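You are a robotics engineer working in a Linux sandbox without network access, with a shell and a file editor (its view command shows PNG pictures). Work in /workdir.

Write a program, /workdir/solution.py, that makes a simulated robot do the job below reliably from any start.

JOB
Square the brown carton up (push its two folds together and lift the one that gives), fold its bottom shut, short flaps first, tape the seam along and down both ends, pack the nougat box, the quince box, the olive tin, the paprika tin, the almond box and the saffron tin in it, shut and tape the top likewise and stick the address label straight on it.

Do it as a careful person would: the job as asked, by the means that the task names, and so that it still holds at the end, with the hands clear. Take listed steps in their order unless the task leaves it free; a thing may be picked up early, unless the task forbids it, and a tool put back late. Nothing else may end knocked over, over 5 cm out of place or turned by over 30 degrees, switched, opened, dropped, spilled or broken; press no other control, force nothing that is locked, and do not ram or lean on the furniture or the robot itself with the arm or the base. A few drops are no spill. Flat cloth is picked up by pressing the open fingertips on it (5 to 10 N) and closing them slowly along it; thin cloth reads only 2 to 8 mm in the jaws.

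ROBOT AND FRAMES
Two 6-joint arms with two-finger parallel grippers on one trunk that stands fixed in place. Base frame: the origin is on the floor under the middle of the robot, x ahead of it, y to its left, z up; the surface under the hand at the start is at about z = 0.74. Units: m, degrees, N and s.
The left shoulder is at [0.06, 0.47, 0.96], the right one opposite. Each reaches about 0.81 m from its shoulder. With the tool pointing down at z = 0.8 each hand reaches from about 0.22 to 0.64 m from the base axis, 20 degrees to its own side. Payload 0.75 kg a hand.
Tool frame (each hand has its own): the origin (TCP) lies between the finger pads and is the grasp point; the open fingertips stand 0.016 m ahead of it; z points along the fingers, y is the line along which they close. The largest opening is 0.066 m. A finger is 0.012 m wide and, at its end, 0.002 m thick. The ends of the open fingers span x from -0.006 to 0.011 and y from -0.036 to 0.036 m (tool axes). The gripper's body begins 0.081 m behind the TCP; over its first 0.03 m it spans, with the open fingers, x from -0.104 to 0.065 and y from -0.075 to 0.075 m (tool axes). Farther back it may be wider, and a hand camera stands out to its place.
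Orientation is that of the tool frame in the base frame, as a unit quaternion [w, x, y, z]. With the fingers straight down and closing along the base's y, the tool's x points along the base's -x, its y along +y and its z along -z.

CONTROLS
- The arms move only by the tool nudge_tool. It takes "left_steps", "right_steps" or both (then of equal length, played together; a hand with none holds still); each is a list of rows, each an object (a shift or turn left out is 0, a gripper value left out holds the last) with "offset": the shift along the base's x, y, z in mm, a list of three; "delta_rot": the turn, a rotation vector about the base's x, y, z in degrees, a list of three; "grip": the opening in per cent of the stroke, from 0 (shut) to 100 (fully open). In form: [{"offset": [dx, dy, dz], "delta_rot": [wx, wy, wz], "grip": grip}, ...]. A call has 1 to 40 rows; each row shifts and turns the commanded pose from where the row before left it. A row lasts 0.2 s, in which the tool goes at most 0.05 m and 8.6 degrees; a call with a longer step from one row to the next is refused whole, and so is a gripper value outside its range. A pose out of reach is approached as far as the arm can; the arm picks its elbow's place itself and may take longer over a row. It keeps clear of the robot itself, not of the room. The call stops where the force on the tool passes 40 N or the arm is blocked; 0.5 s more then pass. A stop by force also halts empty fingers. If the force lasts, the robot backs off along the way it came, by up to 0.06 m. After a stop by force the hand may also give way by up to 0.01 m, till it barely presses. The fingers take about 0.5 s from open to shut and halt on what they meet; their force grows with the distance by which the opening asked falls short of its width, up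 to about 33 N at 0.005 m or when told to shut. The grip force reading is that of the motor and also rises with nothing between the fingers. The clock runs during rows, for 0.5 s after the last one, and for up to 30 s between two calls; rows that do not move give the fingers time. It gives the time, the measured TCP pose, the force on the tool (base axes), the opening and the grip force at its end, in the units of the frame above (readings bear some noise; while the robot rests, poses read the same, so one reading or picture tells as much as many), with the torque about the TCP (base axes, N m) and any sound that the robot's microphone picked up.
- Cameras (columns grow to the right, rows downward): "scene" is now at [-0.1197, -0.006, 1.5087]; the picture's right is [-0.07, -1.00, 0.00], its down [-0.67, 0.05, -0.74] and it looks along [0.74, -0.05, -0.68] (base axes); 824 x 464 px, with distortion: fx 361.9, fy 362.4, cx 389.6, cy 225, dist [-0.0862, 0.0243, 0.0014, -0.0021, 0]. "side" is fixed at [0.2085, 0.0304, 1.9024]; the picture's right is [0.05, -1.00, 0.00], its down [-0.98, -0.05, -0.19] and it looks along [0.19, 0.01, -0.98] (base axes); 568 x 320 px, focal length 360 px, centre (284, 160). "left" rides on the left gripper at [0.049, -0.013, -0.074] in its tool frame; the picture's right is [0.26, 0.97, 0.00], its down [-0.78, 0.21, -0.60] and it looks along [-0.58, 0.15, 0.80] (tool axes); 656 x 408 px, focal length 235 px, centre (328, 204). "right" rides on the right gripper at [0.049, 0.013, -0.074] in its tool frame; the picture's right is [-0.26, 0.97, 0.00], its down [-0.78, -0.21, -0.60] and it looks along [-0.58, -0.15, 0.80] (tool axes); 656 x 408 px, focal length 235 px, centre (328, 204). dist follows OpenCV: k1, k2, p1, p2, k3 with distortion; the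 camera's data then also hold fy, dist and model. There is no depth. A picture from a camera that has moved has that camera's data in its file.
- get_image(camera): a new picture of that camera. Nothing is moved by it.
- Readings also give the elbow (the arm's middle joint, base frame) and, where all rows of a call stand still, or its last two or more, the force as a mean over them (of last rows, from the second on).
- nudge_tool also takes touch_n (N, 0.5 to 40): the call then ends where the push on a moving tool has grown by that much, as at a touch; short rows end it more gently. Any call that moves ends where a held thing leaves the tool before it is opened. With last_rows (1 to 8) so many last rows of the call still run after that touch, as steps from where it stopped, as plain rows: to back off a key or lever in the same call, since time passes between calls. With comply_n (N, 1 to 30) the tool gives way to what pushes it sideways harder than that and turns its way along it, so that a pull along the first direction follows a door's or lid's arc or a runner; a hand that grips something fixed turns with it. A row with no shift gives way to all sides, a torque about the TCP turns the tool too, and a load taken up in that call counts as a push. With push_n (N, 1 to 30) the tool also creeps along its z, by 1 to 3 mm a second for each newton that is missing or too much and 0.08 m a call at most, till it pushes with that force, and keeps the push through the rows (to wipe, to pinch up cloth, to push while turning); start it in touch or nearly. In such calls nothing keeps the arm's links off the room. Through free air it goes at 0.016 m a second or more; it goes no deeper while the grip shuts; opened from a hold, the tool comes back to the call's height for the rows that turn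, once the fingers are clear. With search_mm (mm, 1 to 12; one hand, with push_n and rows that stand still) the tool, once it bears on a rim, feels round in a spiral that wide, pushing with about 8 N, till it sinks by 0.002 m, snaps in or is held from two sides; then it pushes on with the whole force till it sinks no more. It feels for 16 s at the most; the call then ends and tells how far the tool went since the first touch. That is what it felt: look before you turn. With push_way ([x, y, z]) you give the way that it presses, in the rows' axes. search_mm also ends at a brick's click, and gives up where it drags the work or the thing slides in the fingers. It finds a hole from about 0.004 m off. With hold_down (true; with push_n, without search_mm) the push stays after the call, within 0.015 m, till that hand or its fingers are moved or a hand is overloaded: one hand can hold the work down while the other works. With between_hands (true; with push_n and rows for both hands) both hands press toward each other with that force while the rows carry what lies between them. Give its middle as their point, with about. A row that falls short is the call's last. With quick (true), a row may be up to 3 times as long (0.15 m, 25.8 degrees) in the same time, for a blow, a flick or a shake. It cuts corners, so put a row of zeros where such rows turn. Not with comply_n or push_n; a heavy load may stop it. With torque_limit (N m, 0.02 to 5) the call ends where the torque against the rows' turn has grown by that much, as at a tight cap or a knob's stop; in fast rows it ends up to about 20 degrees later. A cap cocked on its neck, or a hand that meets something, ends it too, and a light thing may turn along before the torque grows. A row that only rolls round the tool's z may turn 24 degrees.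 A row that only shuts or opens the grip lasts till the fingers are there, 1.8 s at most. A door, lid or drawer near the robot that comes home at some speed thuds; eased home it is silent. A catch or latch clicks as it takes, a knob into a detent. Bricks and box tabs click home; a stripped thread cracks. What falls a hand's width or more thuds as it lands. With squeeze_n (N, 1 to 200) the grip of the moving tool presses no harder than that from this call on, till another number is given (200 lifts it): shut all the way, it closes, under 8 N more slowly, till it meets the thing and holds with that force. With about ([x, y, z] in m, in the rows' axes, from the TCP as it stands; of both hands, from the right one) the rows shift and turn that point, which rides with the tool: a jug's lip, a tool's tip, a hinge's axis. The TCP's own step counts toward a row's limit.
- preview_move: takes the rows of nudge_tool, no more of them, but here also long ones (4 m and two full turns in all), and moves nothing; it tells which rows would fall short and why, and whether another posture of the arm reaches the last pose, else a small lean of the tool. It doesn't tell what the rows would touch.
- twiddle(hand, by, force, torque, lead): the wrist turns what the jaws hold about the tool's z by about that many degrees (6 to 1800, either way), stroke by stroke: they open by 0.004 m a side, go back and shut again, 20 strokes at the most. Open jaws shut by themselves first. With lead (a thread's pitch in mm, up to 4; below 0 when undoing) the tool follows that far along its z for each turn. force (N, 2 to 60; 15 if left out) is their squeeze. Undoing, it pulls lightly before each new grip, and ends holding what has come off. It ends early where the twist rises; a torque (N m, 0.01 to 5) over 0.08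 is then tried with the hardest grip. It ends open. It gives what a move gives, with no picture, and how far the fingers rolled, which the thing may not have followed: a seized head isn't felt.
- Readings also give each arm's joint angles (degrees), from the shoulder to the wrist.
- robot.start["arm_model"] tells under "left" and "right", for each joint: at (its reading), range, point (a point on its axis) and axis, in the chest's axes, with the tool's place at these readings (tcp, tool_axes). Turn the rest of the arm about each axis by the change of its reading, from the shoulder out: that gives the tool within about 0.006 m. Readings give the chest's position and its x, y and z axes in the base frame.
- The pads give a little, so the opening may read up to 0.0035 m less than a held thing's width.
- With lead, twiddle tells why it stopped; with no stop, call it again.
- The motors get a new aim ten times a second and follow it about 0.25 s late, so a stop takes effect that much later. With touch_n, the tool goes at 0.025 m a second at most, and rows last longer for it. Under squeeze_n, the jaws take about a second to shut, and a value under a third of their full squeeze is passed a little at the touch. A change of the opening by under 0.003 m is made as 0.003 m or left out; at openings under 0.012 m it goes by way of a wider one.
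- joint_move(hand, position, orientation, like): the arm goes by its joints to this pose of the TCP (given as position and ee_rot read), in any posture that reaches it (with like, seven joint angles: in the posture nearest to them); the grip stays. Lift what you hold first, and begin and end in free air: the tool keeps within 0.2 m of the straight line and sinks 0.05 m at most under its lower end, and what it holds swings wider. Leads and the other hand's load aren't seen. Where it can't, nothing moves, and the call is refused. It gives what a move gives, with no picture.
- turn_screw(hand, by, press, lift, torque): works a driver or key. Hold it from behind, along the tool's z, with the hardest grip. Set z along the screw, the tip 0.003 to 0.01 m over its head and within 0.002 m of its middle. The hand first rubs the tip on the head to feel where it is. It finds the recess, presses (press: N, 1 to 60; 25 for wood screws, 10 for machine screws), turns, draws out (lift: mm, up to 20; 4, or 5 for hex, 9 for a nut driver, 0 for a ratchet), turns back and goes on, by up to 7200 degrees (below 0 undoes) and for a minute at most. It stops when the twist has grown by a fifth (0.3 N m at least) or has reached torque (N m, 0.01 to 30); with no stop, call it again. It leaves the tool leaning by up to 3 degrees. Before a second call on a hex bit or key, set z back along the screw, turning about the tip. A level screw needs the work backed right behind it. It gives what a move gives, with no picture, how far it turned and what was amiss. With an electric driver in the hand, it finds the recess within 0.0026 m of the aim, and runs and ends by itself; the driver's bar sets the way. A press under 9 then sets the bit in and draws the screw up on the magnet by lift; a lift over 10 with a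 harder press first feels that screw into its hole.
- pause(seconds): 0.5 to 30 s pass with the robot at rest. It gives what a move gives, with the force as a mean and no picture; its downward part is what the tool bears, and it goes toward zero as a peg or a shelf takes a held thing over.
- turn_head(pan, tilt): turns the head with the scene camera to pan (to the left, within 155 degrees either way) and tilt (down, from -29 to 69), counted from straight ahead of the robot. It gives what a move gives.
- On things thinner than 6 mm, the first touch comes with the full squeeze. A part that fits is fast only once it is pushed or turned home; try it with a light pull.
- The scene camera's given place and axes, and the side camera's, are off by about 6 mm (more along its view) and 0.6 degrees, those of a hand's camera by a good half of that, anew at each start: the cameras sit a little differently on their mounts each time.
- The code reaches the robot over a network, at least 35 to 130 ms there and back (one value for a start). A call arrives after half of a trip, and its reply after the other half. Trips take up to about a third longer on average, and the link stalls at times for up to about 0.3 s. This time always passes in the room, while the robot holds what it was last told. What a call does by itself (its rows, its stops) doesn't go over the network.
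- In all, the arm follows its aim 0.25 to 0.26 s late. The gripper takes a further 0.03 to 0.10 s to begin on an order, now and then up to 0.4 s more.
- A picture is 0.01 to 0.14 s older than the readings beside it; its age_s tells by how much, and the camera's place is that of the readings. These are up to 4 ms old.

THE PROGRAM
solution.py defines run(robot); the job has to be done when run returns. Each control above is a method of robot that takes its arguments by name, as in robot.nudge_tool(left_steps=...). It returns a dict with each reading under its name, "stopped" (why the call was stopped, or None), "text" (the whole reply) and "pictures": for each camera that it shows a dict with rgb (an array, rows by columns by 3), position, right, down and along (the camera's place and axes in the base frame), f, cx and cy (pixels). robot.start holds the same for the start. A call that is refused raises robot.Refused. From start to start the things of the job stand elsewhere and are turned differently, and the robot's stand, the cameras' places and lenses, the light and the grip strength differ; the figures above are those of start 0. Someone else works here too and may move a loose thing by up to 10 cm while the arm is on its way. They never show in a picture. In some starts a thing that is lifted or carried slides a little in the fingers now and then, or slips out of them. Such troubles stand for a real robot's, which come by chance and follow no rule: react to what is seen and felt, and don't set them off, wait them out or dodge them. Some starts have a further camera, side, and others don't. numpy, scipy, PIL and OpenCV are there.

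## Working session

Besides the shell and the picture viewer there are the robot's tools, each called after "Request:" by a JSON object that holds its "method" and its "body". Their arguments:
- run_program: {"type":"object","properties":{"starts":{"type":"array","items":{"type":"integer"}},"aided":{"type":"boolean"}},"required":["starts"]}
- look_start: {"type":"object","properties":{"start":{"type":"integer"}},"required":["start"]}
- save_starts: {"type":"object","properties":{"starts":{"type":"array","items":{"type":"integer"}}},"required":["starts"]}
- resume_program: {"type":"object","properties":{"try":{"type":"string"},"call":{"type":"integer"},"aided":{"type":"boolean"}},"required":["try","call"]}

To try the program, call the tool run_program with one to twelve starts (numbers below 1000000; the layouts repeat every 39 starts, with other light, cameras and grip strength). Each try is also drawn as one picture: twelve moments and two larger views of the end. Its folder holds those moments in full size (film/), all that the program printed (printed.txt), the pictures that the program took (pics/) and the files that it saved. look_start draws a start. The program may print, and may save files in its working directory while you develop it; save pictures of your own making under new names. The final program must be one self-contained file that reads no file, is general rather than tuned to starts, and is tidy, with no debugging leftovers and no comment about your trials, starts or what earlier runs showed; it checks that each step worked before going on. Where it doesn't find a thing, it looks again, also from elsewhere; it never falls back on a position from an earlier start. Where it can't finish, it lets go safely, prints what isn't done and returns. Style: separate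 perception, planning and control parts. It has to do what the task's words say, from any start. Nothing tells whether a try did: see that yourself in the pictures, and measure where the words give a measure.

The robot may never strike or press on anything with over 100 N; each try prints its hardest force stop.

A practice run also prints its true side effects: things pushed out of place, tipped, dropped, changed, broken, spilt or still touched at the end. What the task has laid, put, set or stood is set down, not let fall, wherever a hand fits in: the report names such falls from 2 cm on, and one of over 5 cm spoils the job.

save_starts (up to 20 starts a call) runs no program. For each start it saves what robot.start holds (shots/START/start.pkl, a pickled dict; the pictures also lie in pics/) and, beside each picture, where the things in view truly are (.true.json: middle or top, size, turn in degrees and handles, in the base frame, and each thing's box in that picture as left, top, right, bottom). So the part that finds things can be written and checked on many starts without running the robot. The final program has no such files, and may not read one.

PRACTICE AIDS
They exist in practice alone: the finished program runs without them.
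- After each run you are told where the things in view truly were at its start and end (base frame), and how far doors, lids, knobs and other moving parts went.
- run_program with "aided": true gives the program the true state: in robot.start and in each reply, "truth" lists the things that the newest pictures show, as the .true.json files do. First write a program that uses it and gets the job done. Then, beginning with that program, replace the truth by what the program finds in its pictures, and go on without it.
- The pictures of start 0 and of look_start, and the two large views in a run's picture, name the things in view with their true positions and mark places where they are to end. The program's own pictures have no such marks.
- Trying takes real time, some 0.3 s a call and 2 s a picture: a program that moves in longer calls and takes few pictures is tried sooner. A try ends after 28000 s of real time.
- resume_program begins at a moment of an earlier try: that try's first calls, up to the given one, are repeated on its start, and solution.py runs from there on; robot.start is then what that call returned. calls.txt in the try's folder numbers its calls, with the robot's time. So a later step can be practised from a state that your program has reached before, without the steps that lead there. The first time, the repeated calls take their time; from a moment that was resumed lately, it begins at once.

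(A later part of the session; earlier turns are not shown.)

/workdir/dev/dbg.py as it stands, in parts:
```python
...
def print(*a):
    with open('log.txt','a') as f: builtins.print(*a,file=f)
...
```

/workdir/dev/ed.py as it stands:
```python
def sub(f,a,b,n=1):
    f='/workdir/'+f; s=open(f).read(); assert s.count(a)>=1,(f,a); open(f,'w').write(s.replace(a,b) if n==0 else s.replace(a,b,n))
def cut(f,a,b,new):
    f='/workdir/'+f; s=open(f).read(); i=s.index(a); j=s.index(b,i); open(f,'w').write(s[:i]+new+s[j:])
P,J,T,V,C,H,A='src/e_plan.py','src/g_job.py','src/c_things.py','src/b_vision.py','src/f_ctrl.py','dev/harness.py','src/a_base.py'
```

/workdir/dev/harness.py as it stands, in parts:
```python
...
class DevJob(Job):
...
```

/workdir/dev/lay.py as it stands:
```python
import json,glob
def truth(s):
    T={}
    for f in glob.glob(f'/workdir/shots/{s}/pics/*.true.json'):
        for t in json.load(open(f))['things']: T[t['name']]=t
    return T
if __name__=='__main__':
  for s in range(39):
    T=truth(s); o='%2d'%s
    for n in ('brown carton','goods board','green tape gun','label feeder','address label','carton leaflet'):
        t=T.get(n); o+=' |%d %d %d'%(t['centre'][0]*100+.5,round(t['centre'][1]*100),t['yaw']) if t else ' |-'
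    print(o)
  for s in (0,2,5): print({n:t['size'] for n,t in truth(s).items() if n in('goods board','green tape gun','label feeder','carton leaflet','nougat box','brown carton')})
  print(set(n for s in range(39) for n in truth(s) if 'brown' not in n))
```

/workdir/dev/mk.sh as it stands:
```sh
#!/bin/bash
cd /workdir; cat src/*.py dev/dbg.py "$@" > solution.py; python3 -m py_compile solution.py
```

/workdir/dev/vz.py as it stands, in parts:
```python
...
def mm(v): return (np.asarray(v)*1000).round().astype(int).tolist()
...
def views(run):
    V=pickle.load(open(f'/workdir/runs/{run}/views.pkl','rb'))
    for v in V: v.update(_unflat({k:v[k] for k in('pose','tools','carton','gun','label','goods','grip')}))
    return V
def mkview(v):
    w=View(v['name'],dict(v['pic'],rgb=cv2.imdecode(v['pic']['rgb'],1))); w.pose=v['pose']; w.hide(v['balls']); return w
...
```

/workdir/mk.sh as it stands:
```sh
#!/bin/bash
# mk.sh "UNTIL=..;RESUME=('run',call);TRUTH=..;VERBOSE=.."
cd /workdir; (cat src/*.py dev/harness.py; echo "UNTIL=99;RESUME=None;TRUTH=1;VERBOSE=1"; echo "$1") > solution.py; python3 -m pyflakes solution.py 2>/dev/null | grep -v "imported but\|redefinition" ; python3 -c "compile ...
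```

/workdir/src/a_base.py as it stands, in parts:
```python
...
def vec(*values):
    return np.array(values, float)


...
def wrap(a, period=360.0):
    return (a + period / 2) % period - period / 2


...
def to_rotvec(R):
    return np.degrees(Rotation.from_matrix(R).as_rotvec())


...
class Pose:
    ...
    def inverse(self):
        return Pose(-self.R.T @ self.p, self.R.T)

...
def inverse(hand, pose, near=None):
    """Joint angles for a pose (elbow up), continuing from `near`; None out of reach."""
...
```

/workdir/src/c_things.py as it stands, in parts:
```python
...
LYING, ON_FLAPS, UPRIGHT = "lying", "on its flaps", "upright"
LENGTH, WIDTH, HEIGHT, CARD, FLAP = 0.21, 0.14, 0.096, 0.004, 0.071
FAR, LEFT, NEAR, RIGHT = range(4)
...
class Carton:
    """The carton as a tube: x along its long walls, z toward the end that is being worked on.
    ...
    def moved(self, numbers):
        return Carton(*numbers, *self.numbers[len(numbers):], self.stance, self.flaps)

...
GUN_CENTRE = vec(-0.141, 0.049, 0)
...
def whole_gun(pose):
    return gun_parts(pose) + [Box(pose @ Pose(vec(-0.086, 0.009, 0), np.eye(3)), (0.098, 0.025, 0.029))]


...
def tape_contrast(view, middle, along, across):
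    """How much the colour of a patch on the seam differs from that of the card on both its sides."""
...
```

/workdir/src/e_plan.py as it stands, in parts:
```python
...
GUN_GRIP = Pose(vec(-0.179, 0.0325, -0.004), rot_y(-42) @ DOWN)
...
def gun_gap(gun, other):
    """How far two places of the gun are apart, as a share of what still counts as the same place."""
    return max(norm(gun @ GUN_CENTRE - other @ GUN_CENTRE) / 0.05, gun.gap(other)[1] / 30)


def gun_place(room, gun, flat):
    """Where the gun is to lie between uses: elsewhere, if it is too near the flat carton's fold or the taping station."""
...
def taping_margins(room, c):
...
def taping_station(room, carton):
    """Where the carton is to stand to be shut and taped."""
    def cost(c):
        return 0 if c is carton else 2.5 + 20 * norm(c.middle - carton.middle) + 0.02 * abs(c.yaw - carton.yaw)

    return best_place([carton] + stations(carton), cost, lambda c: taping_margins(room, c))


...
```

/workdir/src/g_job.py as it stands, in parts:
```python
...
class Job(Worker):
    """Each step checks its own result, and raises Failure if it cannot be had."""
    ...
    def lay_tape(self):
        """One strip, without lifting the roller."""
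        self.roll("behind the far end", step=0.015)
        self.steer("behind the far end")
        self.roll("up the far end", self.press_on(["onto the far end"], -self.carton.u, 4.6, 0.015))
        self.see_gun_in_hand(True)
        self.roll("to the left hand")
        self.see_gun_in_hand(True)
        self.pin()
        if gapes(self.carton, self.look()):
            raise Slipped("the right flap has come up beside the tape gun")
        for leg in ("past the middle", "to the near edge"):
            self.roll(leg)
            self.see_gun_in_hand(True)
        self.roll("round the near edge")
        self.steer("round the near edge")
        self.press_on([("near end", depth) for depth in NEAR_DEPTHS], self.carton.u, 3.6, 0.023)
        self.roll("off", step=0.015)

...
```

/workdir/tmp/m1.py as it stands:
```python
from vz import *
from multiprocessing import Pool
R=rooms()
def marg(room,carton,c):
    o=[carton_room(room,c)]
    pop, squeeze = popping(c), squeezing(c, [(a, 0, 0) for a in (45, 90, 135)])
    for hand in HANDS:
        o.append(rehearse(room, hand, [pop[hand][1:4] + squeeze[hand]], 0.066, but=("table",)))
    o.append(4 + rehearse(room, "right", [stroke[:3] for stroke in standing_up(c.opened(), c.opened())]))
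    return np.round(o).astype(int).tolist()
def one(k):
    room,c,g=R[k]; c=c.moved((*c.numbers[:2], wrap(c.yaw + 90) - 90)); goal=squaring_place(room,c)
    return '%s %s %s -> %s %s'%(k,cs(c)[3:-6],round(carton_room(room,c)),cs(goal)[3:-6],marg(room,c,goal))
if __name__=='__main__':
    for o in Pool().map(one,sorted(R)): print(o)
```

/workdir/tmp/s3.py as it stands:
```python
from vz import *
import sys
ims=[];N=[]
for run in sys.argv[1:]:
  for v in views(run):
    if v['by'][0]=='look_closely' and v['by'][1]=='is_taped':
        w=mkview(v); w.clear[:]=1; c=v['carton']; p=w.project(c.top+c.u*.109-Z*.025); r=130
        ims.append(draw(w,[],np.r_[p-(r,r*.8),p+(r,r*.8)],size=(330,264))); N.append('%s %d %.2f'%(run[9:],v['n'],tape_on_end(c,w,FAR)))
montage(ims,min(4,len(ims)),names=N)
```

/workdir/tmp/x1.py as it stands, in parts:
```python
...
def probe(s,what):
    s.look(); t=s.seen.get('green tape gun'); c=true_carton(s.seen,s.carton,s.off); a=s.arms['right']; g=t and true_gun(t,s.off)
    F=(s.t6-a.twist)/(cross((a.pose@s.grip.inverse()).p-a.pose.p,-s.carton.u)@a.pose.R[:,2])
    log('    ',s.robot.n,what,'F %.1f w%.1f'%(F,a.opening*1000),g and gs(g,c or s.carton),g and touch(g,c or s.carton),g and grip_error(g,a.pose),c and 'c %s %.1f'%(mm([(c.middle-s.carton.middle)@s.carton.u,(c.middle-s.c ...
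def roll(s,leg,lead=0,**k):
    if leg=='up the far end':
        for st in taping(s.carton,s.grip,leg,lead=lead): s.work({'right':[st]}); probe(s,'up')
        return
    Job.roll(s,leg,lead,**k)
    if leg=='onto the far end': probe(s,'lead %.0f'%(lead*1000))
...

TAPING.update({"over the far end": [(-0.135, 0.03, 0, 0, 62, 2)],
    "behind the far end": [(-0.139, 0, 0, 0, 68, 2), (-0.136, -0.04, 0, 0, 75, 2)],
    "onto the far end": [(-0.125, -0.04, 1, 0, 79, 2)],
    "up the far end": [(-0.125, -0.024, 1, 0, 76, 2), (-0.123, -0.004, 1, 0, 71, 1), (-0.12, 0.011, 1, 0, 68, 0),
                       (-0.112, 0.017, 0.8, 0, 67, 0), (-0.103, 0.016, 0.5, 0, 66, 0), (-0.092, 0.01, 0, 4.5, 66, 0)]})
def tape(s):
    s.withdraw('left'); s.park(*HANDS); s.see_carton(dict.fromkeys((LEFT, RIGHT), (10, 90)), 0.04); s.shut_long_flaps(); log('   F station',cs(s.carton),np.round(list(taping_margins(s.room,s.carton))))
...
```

View /workdir/tmp/a.png

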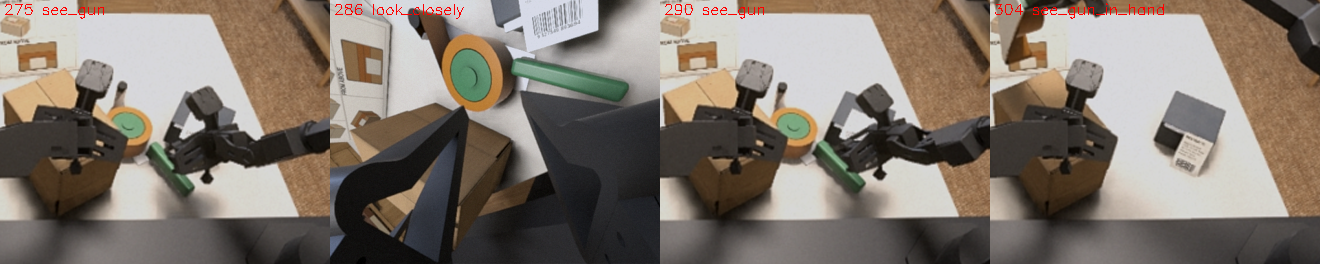

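```bash
cd /workdir && export PYTHONPATH=dev:tmp:$PYTHONPATH OMP_NUM_THREADS=1; sed -n '/^GUN_LOAD/,/^def taping_margins/p' src/e_plan.py; cat tmp/x1.py > tmp/x2.py; cat >> tmp/x2.py <<'EOF'
def press_on(s,legs,*a):
    s.t6=s.arms['right'].twist
    if legs[0]!='onto the far end': return Job.press_on(s,legs,*a)
    probe(s,'free')
    for lead in (.009,.014,.019): s.roll(legs[0],lead)
    return .019
DevJob.press_on=press_on
EOF
./mk.sh "UNTIL=5;RESUME=('113_start172',216);TRUTH=0;VERBOSE=1
$(cat tmp/x2.py)"
```

```text
GUN_LOAD = np.c_[GUN_GRIP.inverse() @ GUN_BALLS[:, :3], GUN_BALLS[:, 3]]


def fetching_room(gun, carton):
    """How many millimetres the hand that takes the gun keeps from the shut carton."""
    hand, parts = hand_balls(0.036), carton.with_flaps(dict.fromkeys(range(4), 90)).parts()
    return 1000 * min((part.distance(pose @ hand[:, :3]) - hand[:, 3]).min()
                      for pose, _ in fetching_gun(gun, GUN_GRIP) for part in parts)


def gun_gap(gun, other):
    """How far two places of the gun are apart, as a share of what still counts as the same place."""
    return max(norm(gun @ GUN_CENTRE - other @ GUN_CENTRE) / 0.05, gun.gap(other)[1] / 30)


def gun_place(room, gun, flat):
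    """Where the gun is to lie between uses: elsewhere, if it is too near the flat carton's fold or the taping station."""
    label = room.things["feeder"][0]

    def margins(g):
        then = Room(room.things | {"gun": whole_gun(g)})
        yield fetching_room(g, Carton(0.358, -0.05, 32, 90, ON_FLAPS))
        if g is not gun:
            yield 1000 * room.gaps(np.c_[g @ GUN_BALLS[:, :3], GUN_BALLS[:, 3]], ("gun", "table")).min() - 5
            yield rehearse(room, "right", [fetching_gun(g, GUN_GRIP)], 0.036, (False, True), ("gun", "table")) + 4
            yield rehearse(then, "right", peeling(label), 0.03, (False, True), ("feeder", "table"))
        yield min(squaring_margins(then, squaring_place(then, flat))) + 10

    here = vec(*(gun @ GUN_CENTRE)[:2], yaw_of(gun))
    shifts = itertools.product((0, 0.03, 0.08, 0.12, 0.16), np.arange(0, -0.1, -0.015), (0, 15, 30, 45))
    return best_place([gun] + [lying_gun(here + shift) for shift in shifts], lambda g: 0 if g is gun else 5 + gun_gap(g, gun), margins)


def clear_of_gun(room, carton):
    """Where the finished carton leaves room for the gun to be laid in its place."""
    def margins(c):
        yield fetching_room(room.gun_home, c)
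        yield carton_room(room, c) - 10

    places = [carton.moved(carton.numbers[:3] + (0, aside, 0)) for aside in np.arange(0, 0.15, 0.015)]
    return best_place(places, lambda c: 20 * norm(c.middle - carton.middle), margins)


def taping_margins(room, c):
```

Request:
{"method": "resume_program", "body": {"try": "116_start172", "call": 216, "aided": true}}

```text
start 172: the program ran to its end; ended at 656 s after 116 calls; force stops 0; side effects: none; picture: runs/117_start172/film.png
truly, at the start (base frame, m): brown carton middle [0.449, 0.137, 0.742], turned -103.0 degrees; nougat box middle [0.313, 0.413, 0.762], turned 88.0 degrees; brown carton inside top [0.408, 0.147, 0.813], turned -103.0 degrees; quince box middle [0.391, 0.359, 0.767], turned 88.0 degrees; olive tin middle [0.395, 0.463, 0.765], turned 88.0 degrees; paprika tin middle [0.471, 0.346, 0.77], turned 88.0 degrees; almond box middle [0.474, 0.46, 0.768], turned 88.0 degrees; saffron tin middle [0.537, 0.401, 0.762], turned 88.0 degrees; address label middle [0.395, -0.37, 0.815], turned -122.0 degrees; brown carton back bottom flap middle [0.335, 0.021, 0.751], turned to 0.0 degrees (shut 90.0, open 0.0); brown carton back wall middle [0.417, 0.001, 0.751], turned to 178.0 degrees (shut 90.0, open 0.0); brown carton front bottom flap middle [0.368, 0.157, 0.742], turned to 0.0 degrees (shut 90.0, open 0.0); brown carton left bottom flap middle [0.38, 0.19, 0.748], turned to 0.0 degrees (shut 90.0, open 0.0); brown carton back top flap middle [0.498, -0.018, 0.751], turned to 0.0 degrees (shut 90.0, open 0.0); brown carton left wall middle [0.457, 0.171, 0.748], turned to 2.0 degrees (shut 90.0, open 0.0); goods board middle [0.413, 0.41, 0.745], turned 88.0 degrees
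truly, at the end (base frame, m): brown carton middle [0.32, 0.0, 0.859], turned -151.0 degrees; nougat box middle [0.313, 0.413, 0.762], turned 88.0 degrees; brown carton inside top [0.355, -0.062, 0.901], turned -151.0 degrees; quince box middle [0.391, 0.359, 0.767], turned 88.0 degrees; olive tin middle [0.395, 0.463, 0.765], turned 88.0 degrees; paprika tin middle [0.471, 0.346, 0.77], turned 88.0 degrees; almond box middle [0.474, 0.46, 0.768], turned 88.0 degrees; saffron tin middle [0.537, 0.401, 0.762], turned 88.0 degrees; address label middle [0.395, -0.37, 0.815], turned -122.0 degrees; label feeder middle [0.427, -0.39, 0.777], turned -122.0 degrees; goods board middle [0.413, 0.41, 0.745], turned 88.0 degrees; green tape gun middle [0.419, -0.231, 0.769], turned 15.0 degrees; brown carton back wall middle [0.39, -0.125, 0.859], turned to 90.1 degrees (shut 90.0, open 0.0); brown carton right bottom flap middle [0.293, -0.098, 0.897], turned to 99.8 degrees (shut 90.0, open 0.0); brown carton back bottom flap middle [0.373, -0.094, 0.906], turned to 91.0 degrees (shut 90.0, open 0.0); brown carton right wall middle [0.262, -0.115, 0.859], turned to 89.9 degrees (shut 90.0, open 0.0)
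truly, parts that move: brown carton back bottom flap turns from 90 (shut) to 0 (open) degrees: 0 at the start, 0 to 91.1 on the way, 91 at the end; brown carton back wall turns from 90 (shut) to 0 (open) degrees: 178 at the start, 89.6 to 178 on the way, 90.1 at the end; brown carton front bottom flap turns from 90 (shut) to 0 (open) degrees: 0 at the start, 0 to 91.1 on the way, 91 at the end; brown carton left bottom flap turns from 90 (shut) to 0 (open) degrees: 0 at the start, 0 to 101.5 on the way, 99.7 at the end; brown carton back top flap turns from 90 (shut) to 0 (open) degrees: 0 at the start, -0.3 to 0 on the way, -0.3 at the end; brown carton left wall turns from 90 (shut) to 0 (open) degrees: 2 at the start, 2 to 90.4 on the way, 89.9 at the end; brown carton right bottom flap turns from 90 (shut) to 0 (open) degrees: 95.6 at the start, 87.2 to 101.3 on the way, 99.8 at the end; brown carton right wall turns from 90 (shut) to 0 (open) degrees: 89.5 at the start, 89.4 to 90.4 on the way, 89.9 at the end
```

```bash
cd /workdir && grep " F \| q \|taped\|  ![0-9]\|rror\|ailure" runs/117_start172/log.txt | cut -c1-200 | sed 's/  */ /g'
```

```text
 F station on [355, -67] y29 c92.4 [90, 90, 90, 90] [25. 25. 3. 13. 23. 43.]
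 272 free F 0.0 w22.3 al -129 sd 2 up -37 p 77 roll -1 yaw 1 roller 8.7 7.4 plate 9.0 shift [-2, 2, -1] turn [ 1. -0. 2.] c [-1, 0] 0.4 sh [2, -1, -2]
 274 lead 9 F 4.1 w22.7 al -123 sd 1 up -36 p 79 roll -3 yaw 4 roller 3.6 0.3 plate 5.7 shift [-2, 2, -1] turn [3. 2. 3.] c [-1, 0] 0.4 sh [-6, 3, -3]
 276 lead 14 F 4.5 w22.9 al -123 sd 1 up -36 p 79 roll -3 yaw 4 roller 4.1 0.8 plate 6.0 shift [-1, 1, -2] turn [2. 2. 5.] c [-1, 0] 0.4 sh [-6, 3, -4]
 278 lead 19 F 3.7 w23.3 al -121 sd 1 up -39 p 80 roll -3 yaw 2 roller 1.2 -0.3 plate 3.0 shift [-1, 1, -2] turn [1. 2. 6.] c [-1, 0] 0.4 sh [-6, 3, -2]
 280 up F 3.6 w23.3 al -123 sd 1 up -24 p 76 roll -3 yaw 3 roller 3.2 0.3 plate 5.0 shift [-1, 1, -2] turn [2. 2. 7.] c [-1, 0] 0.3 sh [-6, 3, 0]
 282 up F 3.6 w23.3 al -121 sd -3 up -5 p 72 roll -2 yaw 0 roller -0.1 -0.1 plate 3.8 shift [-1, 1, -1] turn [0. 2. 6.] c [-1, 0] 0.3 sh [-8, 3, 1]
 284 up F 0.3 w22.7 al -102 sd 8 up 12 p 72 roll -3 yaw -1 roller -19.4 -18.5 plate -12.0 shift [1, 0, -2] turn [1. 2. 3.] c [0, 0] 0.4 sh [-1, 0, -4]
 286 up F -0.4 w22.7 al -96 sd 9 up 14 p 71 roll -3 yaw -2 roller -26.1 -24.7 plate -17.9 shift [1, 1, -1] turn [0. 2. 3.] c [0, 0] 0.4 sh [0, -2, 0]
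 288 up F -0.3 w22.7 al -92 sd 8 up 12 p 68 roll -3 yaw -1 roller -29.8 -28.9 plate -21.2 shift [1, 0, -1] turn [1. 2. 3.] c [0, 0] 0.4 sh [0, -1, 0]
 290 up F 2.0 w22.7 al -90 sd 8 up 12 p 67 roll -3 yaw -1 roller -31.7 -31.1 plate -22.7 shift [1, 0, -1] turn [1. 2. 3.] c [0, 0] 0.4 sh [1, 0, -5]
 taped True lid 0.19 near 0.23 far 0.23
```

```bash
cd /workdir && export PYTHONPATH=dev:tmp:$PYTHONPATH OMP_NUM_THREADS=1; python3 tmp/s3.py 117_start172; python3 - <<'EOF'
from ed import *
cut(P,'    "over the far end"','    "to the left hand"','''    "over the far end": [(-0.135, 0.03, 0, 0, 62, 2)],
    "behind the far end": [(-0.139, 0, 0, 0, 68, 2), (-0.136, -0.04, 0, 0, 74, 2)],
    "onto the far end": [(-0.125, -0.04, 1, 0, 78, 2)],
    "up the far end": [(-0.125, -0.024, 1, 0, 75, 2), (-0.123, -0.004, 1, 0, 71, 1), (-0.12, 0.009, 0.8, 0, 68, 0),
                       (-0.112, 0.015, 0.6, 0, 67, 0), (-0.103, 0.014, 0.3, 0, 66, 0), (-0.092, 0.01, 0, 4.5, 66, 0)],
''')
EOF
cat > tmp/s5.py <<'EOF'
from m1 import *
def one(k):
    room,flat,g=R[k]; flat=flat.moved((*flat.numbers[:2], wrap(flat.yaw + 90) - 90)); o=[]
    room.gun_home=h=gun_place(room,g,flat); room.things['gun']=whole_gun(h)
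    for st in (ON_FLAPS,UPRIGHT):
        c=taping_station(room,Carton(.39,0,33,90,st,(85,0,85,0)))
        o.append('%s %d'%(mm(c.middle[:2]),c.yaw)); o.append(np.round(list(taping_margins(room,c))).astype(int).tolist())
    return k,round(gun_gap(h,g),1),mm((g@GUN_CENTRE)[:2]),o
if __name__=='__main__':
    for k,gap,p,o in Pool().map(one,sorted(R)): print(k,gap,p,*o) if gap or min(o[1]+o[3])<9 else None
EOF
time python3 tmp/s5.py | tr -d ',' ; python3 - <<'EOF'
from vz import *
for v in views('113_start227'):
    if 420<v['n']<432: print(v['n'],inverse('right',v['tools']['right']).round(),mm(v['grip'].p),to_rotvec(v['grip'].R@GUN_GRIP.R.T).round())
EOF
```

```text
0 0.0 [449 -262] [355 -60] 28 [48 23 -1 12 23 38] [370 -60] 28 [63 17 11 22 15 36 18]
2 0.6 [366 -299] [370 -90] 28 [34 25 11 48 15 35] [370 -60] 28 [32 17 11 76 15 36 18]
9 0.0 [503 -257] [355 -90] 33 [47 22 10 7 19 32] [370 -60] 28 [63 17 11 44 15 36 18]
11 0.0 [462 -260] [370 -75] 28 [63 24 4 10 24 36] [370 -60] 28 [63 17 11 34 15 36 18]
15 0.9 [432 -161] [355 -60] 28 [32 23 -1 7 23 38] [370 -45] 28 [33 15 10 15 14 35 18]
16 0.5 [417 -218] [355 -60] 28 [32 23 -1 9 23 38] [370 -45] 28 [36 15 10 23 14 35 18]
17 0.0 [405 -265] [370 -75] 28 [22 24 4 10 24 36] [370 -60] 28 [24 17 11 25 15 36 18]
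19 0.0 [497 -256] [355 -90] 28 [48 26 6 11 15 37] [370 -60] 28 [58 17 11 43 15 36 18]
22 0.0 [425 -274] [370 -90] 28 [59 25 11 5 15 35] [370 -60] 28 [63 17 11 35 15 36 18]
23 0.0 [426 -251] [355 -60] 28 [48 23 -1 9 23 38] [370 -60] 28 [63 17 11 11 15 36 18]
25 0.0 [440 -262] [370 -90] 28 [52 25 11 7 15 35] [370 -60] 28 [58 17 11 37 15 36 18]
29 0.0 [429 -264] [370 -75] 28 [63 24 4 5 24 36] [370 -60] 28 [63 17 11 21 15 36 18]
34 0.0 [478 -259] [370 -75] 28 [63 24 4 13 24 36] [370 -60] 28 [63 17 11 39 15 36 18]
35 1.2 [422 -151] [355 -45] 28 [40 22 -2 20 21 39] [370 -45] 28 [31 15 10 18 14 35 18]
37 0.0 [459 -261] [370 -75] 28 [63 24 4 13 24 36] [370 -60] 28 [63 17 11 35 15 36 18]
422 [40. 36. 54. 48. 66. 77.] [-181, 32, -3] [-1. -0. -2.]
424 [39. 60. 20. 44. 79. 97.] [-180, 32, -2] [-2.  0. -2.]
431 [39. 34. 60. 51. 71. 73.] [-180, 31, -3] [-1. -0. -3.]
real	1m26.054s
user	2m38.661s
sys	0m0.067s
```

View /workdir/tmp/a.png

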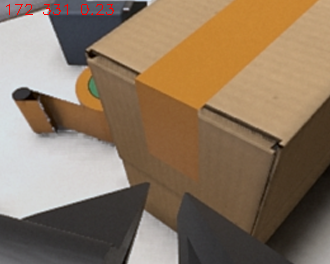

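```bash
cd /workdir && export PYTHONPATH=dev:tmp:$PYTHONPATH OMP_NUM_THREADS=1; cat > tmp/s6.py <<'EOF'
from vz import *
import sys
def end(c,w,side):
    wall=c.wall(side); return [tape_contrast(w,wall@vec(0,CARD/2,HEIGHT/2-d),Z,wall.R[:,0]) for d in (.01,.018,.03,.038)]
def lid(c,w,A): return [tape_contrast(w,c.top+c.u*a,c.u,c.w) for a in A]
rows=[]
for run in sys.argv[1:]:
    V=views(run)
    for i,v in enumerate(V):
        if v['by'][0]=='is_taped':
            c=v['carton']; w=mkview(v); q=V[i+1] if i+1<len(V) and V[i+1]['by'][1]=='is_taped' and V[i+1]['name']=='left' else None
            f=q and mkview(q)
            rows.append((run[2:3]+run[9:],v['n'],c.stance[:2],np.array(lid(c,w,np.linspace(-.09,.09,7))),np.array(end(c,w,NEAR)),np.array(lid(c,f,(.06,.09)) if f else [9,9]),np.array(end(c,f,FAR) if f else [9]*4)))
pickle.dump(rows,open('tmp/s6.pkl','wb'))
print(len(rows))
for r in rows:
    if min(x.min() for x in r[3:])<.11: print(*r[:3],*[' '.join('%2d'%min(99,100*a) for a in x)+' |' for x in r[3:]])
EOF
python3 tmp/s6.py $(ls runs | grep "^1\(09\|1[2-7]\)_")
```

```text
74
9158 443 on 14 21 28 32 34 35 34 |  9 13 13 13 | 62 62 | 42 38 33  6 |
9166 215 on  4  7 15 23 29 35 39 | 12 11  9 12 | 56 57 | 29 27 23 22 |
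9166 485 up  4  8 16 24 31 37 41 | 16 18 18 19 | 57 58 | 37 38 41 36 |
9167 217 on  7  1 10 19 26 32 37 | 12 13 11  8 | 76 61 | 28 26 24 23 |
9167 483 up  4  6 16 25 31 36 41 | 18 18 19 18 | 60 61 | 27 26 27 28 |
9168 238 on  5  6 14 21 28 34 38 |  8  8 10  8 | 60 59 | 24 22 19 17 |
9168 512 up  7  5 12 21 29 35 39 | 18 18 17 15 | 60 59 | 28 26 23 22 |
9173 205 on  3 10 17 24 31 35 40 | 24 28 27 27 | 59 59 | 29 26 21 19 |
9173 527 up  4  6 14 23 30 37 41 | 15 17 16 15 | 58 58 | 20 19 17 17 |
9174 222 on  5  4 12 20 27 32 35 | 34 37 37 37 | 63 61 | 31 30 28 28 |
9174 561 up  6  4 13 20 27 32 35 | 36 40 37 37 | 61 61 | 35 35 37 35 |
9175 275 on 11 17 23 27 31 32 31 |  9  8  9  8 | 74 61 | 51 50 48 16 |
9175 533 up  3  9 16 23 29 33 37 |  8  9 10 12 | 71 58 | 45 42 38 32 |
9177 188 on  5  6 15 23 30 37 42 |  8  7  6  8 | 45 49 | 22 19 17 17 |
9177 459 up  7  6 14 23 31 37 42 |  9  8  7  8 | 45 50 | 24 24 23 21 |
2152 242 on  7 14 20 25 29 30 32 | 10 13 15 14 | 72 57 | 33 30 27 26 |
2152 522 up  2  7 14 20 26 31 35 |  5  5  6  6 | 68 54 | 28 27 26 25 |
2161 214 on 15 21 27 30 32 31 30 |  5 10 11 11 | 56 58 | 47 44 40  9 |
2161 485 up 11 18 24 27 30 34 37 |  5  5  5  6 | 54 55 | 34 32 34 30 |
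2170 203 on  8  3  7 15 23 29 34 | 23 23 26 28 | 62 62 | 28 26 24 24 |
2170 491 up 12 11 25 20  0  4  5 |  8  5  7 19 | 16  5 |  0  0  0 17 |
2170 585 up  6  5 12 21 28 33 38 | 27 28 27 27 | 61 62 | 27 28 28 28 |
2171 230 on  8 15 22 28 32 36 39 | 27 28 28 27 | 53 58 | 37 33 30 29 |
2171 526 up  4  6 13 22 29 34 39 | 15 16 14 14 | 52 56 | 28 26 24 22 |
2172 348 on  5  3 12 18 25 30 32 | 21 22 20 20 | 58 60 | 36 32 27 26 |
2178 209 on  6 14 20 26 31 35 37 | 15 17 17 18 | 56 57 | 39 35 30 28 |
2178 499 up  9 17 23 29 35 38 41 |  5  6  7  8 | 54 56 | 22 23 24 24 |
2179 238 on 11 18 23 28 31 33 34 |  7  9  7  5 | 66 54 | 44 42 39 38 |
2180 228 on  9  4  9 18 25 33 39 | 34 36 36 32 | 63 63 | 22 20 19 18 |
2180 498 up 10  4  9 18 26 34 40 | 32 33 33 31 | 64 64 | 25 26 29 26 |
2181 534 up  9 15 18 20 21 22 22 |  4 10  9  8 | 61 61 | 47 44 40 31 |
2183 217 on  7  3 13 21 27 31 34 |  8  7  7 11 | 58 59 | 36 33 31 30 |
2183 480 up  6  4 13 22 27 31 34 |  7  6  8  9 | 58 59 | 32 31 31 30 |
2184 207 on  4 11 20 26 30 31 31 | 14 10  9 13 | 57 59 | 47 46 43 16 |
2184 510 up  7 15 22 26 29 31 33 |  8 11 13 12 | 55 57 | 35 13  1 19 |
2184 601 up  7 15 22 26 29 31 33 |  9 10 11 11 | 55 57 | 35 33 33 31 |
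2185 233 on 19 25 30 33 34 33 30 |  9 11  9  4 | 56 58 | 47 44 40 38 |
2185 524 up  9 17 22 26 28 30 32 |  6  7  8  7 | 51 53 | 28 25 22 20 |
3172 283 on  1  5 13 20 25 30 32 | 22 23 23 21 | 64 64 |  0  0  0  0 |
3172 399 on  4  3 12 19 24 29 32 | 22 22 22 20 | 62 63 | 37  1  0  0 |
3172 478 on  4  3 12 19 24 29 32 | 23 22 22 21 | 63 63 | 38  1  0  0 |
3172 568 on  4  4 12 19 25 29 32 | 21 20 21 19 | 63 64 | 33 28 23 21 |
3172 914 up  3  6 16 25 32 36 40 |  7  9  8  6 | 59 59 |  0  6  3 18 |
3172 999 up  2  7 16 25 31 37 41 |  9  9  7  8 | 60 60 |  0  4  6 18 |
3179 210 on 12 19 24 29 32 33 34 |  4  6  7  6 | 68 56 | 44 42 40 38 |
3179 517 up 10 17 22 26 30 32 33 |  5  4  4  4 | 48 52 | 31 29 26 24 |
3195 673 up  4 11 18 21 24 26 27 | 10 11 12 14 | 62 61 | 37 33 28 24 |
3196 212 on  2  9 17 24 28 30 29 |  6 10 12 11 | 74 61 | 41 39 37 36 |
3196 517 up  4  7 15 22 26 29 31 | 10 12 11  9 | 74 60 | 42 40 36 32 |
3197 313 on 13 22 28 33 35 36 36 | 10 12 13 12 | 59 59 | 37 34 31 13 |
3197 583 up  8 17 25 31 36 40 43 |  9 12 11 10 | 57 57 | 26 22 19 16 |
3199 196 on  5 11 19 25 28 30 29 |  8  7  5  6 | 67 55 | 42 40 39 19 |
3199 510 up  7  6 13 19 26 28 30 |  8 12 14 10 | 63 50 | 37 34 31 29 |
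3226 226 on 15 21 26 31 31 30 29 |  8 12 13 12 | 59 60 | 52 50 47 12 |
3226 527 up 13 21 28 35 37 34 34 |  4  5  7  5 | 56 58 | 31 27 24 22 |
3227 207 on  6  5 13 21 29 35 41 | 12 13 11  8 | 60 61 | 26 23 21 19 |
3227 474 up  4  8 17 26 33 39  0 | 22 23 23 22 | 61  0 |  0  0  0 10 |
3228 241 on  3  7 17 25 30 34 36 | 25 26 25 25 | 63 61 | 32 29 26 12 |
3228 528 up  3 12 21 28 34 38 40 | 13 15 13 12 | 63 61 | 21 19 17 18 |
3229 298 on  9 17 25 30 33 36 37 | 11 13 14 14 | 71 58 | 40 38 35 21 |
3229 588 up  4  9 17 25 30 33 34 | 10 10  9  8 | 53 54 | 35 31 27 25 |
3231 304 on  5 13 21 28 33 37 40 | 18 19 20 20 | 53 56 | 28 26 24 23 |
3231 608 up  4 11 20 28 34 38 41 | 18 21 21 22 | 56 54 | 26 26 27 28 |
3233 276 on  5 12 19 24 30 33 36 | 17 22 22 22 | 52 55 | 35 34 30 21 |
3233 551 up  5  5 14 23 28 32 36 |  8 13 13 13 | 51 53 | 33 31 28 25 |
4172 294 on  1  5 14 20 25 30 33 | 22 23 23 21 | 63 63 |  0  0  0  0 |
4172 390 on  1  5 14 20 26 30 34 | 21 23 22 21 | 63 63 | 38  1  0  0 |
4172 492 on  1  6 15 21 25 31 33 | 21 22 21 20 | 62 63 | 38  1  0  0 |
4172 606 on  3  4 13 20 25 30 33 | 21 22 22 21 | 61 62 | 35 31 26 24 |
5172 302 on  2  3 11 18 23 29  0 | 29 30 28 26 | 61  0 |  0  0  1 22 |
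6172 363 on  5  2 11 18 24 29 32 | 23 23 22 21 | 64 64 | 34  1  0  0 |
7172 329 on  5  3 12 19 25 30 33 | 22 23 23 23 | 62 62 | 31 28 22 20 |
```

```bash
cd /workdir && wc -l src/*.py && grep -n "^def \|^class \|^    def " src/e_plan.py src/g_job.py | sed 's/(.*//' | awk -F: '{printf "%s:%s:%s; ", substr($1,5,1),$2,$3} END {print ""}' | sed 's/  */ /g'
```

```text
   212 src/a_base.py
   344 src/b_vision.py
   424 src/c_things.py
    90 src/d_eyes.py
   760 src/e_plan.py
   259 src/f_ctrl.py
   874 src/g_job.py
  2963 total
e:10:def block; e:19:def platform_gap; e:24:class Room; e:27: def __init__; e:32: def gaps; e:38:def between; e:44:def raised; e:52:def route; e:71:def viewpoints; e:84:def shortest_tour; e:93:def wrench; e:98:def stop; e:102:def rate; e:115:def best_stroke; e:123:def most_like; e:127:def leaning; e:132:def within_reach; e:142:def at_edge; e:150:def part_way; e:158:def dragging; e:173:def fold_tools; e:179:def popping; e:192:def popped; e:197:def squeezing; e:212:def standing_up; e:231:def shifting; e:242:def short_side; e:247:def clasping; e:265:def truing; e:282:def folding; e:303:def harder; e:307:def led_in; e:312:def overfolding; e:340:def splaying; e:345: def axes; e:355:def closing; e:373:def on_lid; e:379:def flap_arc; e:384:def sprung_back; e:389:def spanning; e:399:def pinning; e:405:def turning_over; e:434:def gun_stop; e:440:def fetching_gun; e:467:def taping; e:485:def too_tall; e:490:def goods_grip; e:494:def goods_load; e:499:def picking; e:510:def tipping; e:522:def stowing; e:534:def label_pinch; e:539:def peeling; e:553:def laying; e:566:def dabbing; e:576:def rehearse; e:578: def gap_at; e:590:def carton_room; e:597:def best_place; e:610:def sliding; e:623:def squaring_margins; e:633:def squaring_place; e:635: def cost; e:640: def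 margins; e:650:def folding_place; e:652: def cost; e:656: def margins; e:673:def fetching_room; e:680:def gun_gap; e:685:def gun_place; e:689: def margins; e:703:def clear_of_gun; e:705: def margins; e:713:def taping_margins; e:724:def turning_margins; e:729:def packing_margins; e:741:def stations; e:746:def taping_station; e:748: def cost; e:754:def packing_station; e:756: def cost; g:12:class Slipped; g:16:class Worker; g:19: def __init__; g:27: def balls; g:31: def gap_at; g:40: def go_to; g:50: def park; g:54: def approach; g:63: def line_up; g:76: def follow; g:82: def carrying; g:90: def work; g:94: def back_off; g:98: def withdraw; g:103: def grasp; g:109: def release; g:113: def let_go; g:127: def hold; g:130: def look; g:135: def look_closely; g:144: def idle_hand; g:147: def seek; g:157: def note_carton; g:160: def note_gun; g:163: def note_feeder; g:166: def note_goods; g:169: def see_carton; g:181: def see_which; g:192: def see_lying_carton; g:195: def see_gun; g:204: def see_gun_closely; g:213: def goods_but; g:216: def see_goods; g:225: def see_feeder_closely; g:230: def see_feeder; g:238: def see_gun_in_hand; g:253:def one_way; g:257:def both; g:261:class Job; g:264: def survey; g:290: def look_around; g:299: def find_the_rest; g:312: def lay_ready; g:329: def square_up; g:344: def pop_open; g:366: def take_folds; g:373: def overbend; g:383: def stand_up; g:399: def shift; g:407: def clasp; g:415: def bring_to; g:431: def true_up; g:450: def fold_short_flaps; g:474: def shut_bottom; g:478: def fold_long_flaps; g:490: def keep_abreast; g:499: def raise_long_flaps; g:509: def shut_long_flaps; g:527: def ease_jam; g:537: def span_long_flaps; g:556: def take_gun; g:568: def put_gun_down; g:584: def put_gun_back; g:593: def move_gun; g:598: def roll; g:604: def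 steer; g:613: def press_on; g:626: def ready_gun; g:638: def lay_tape; g:657: def tape; g:675: def lift_gun_off; g:681: def is_taped; g:689: def pin; g:697: def turn_over; g:713: def splay; g:726: def take_goods; g:740: def stow; g:755: def find_dropped; g:775: def lay_flat; g:784: def pack; g:796: def pack_all; g:804: def shut_top; g:809: def take_label; g:829: def stick_label; g:849: def return_gun; g:856: def steps; g:865:def run; 
```

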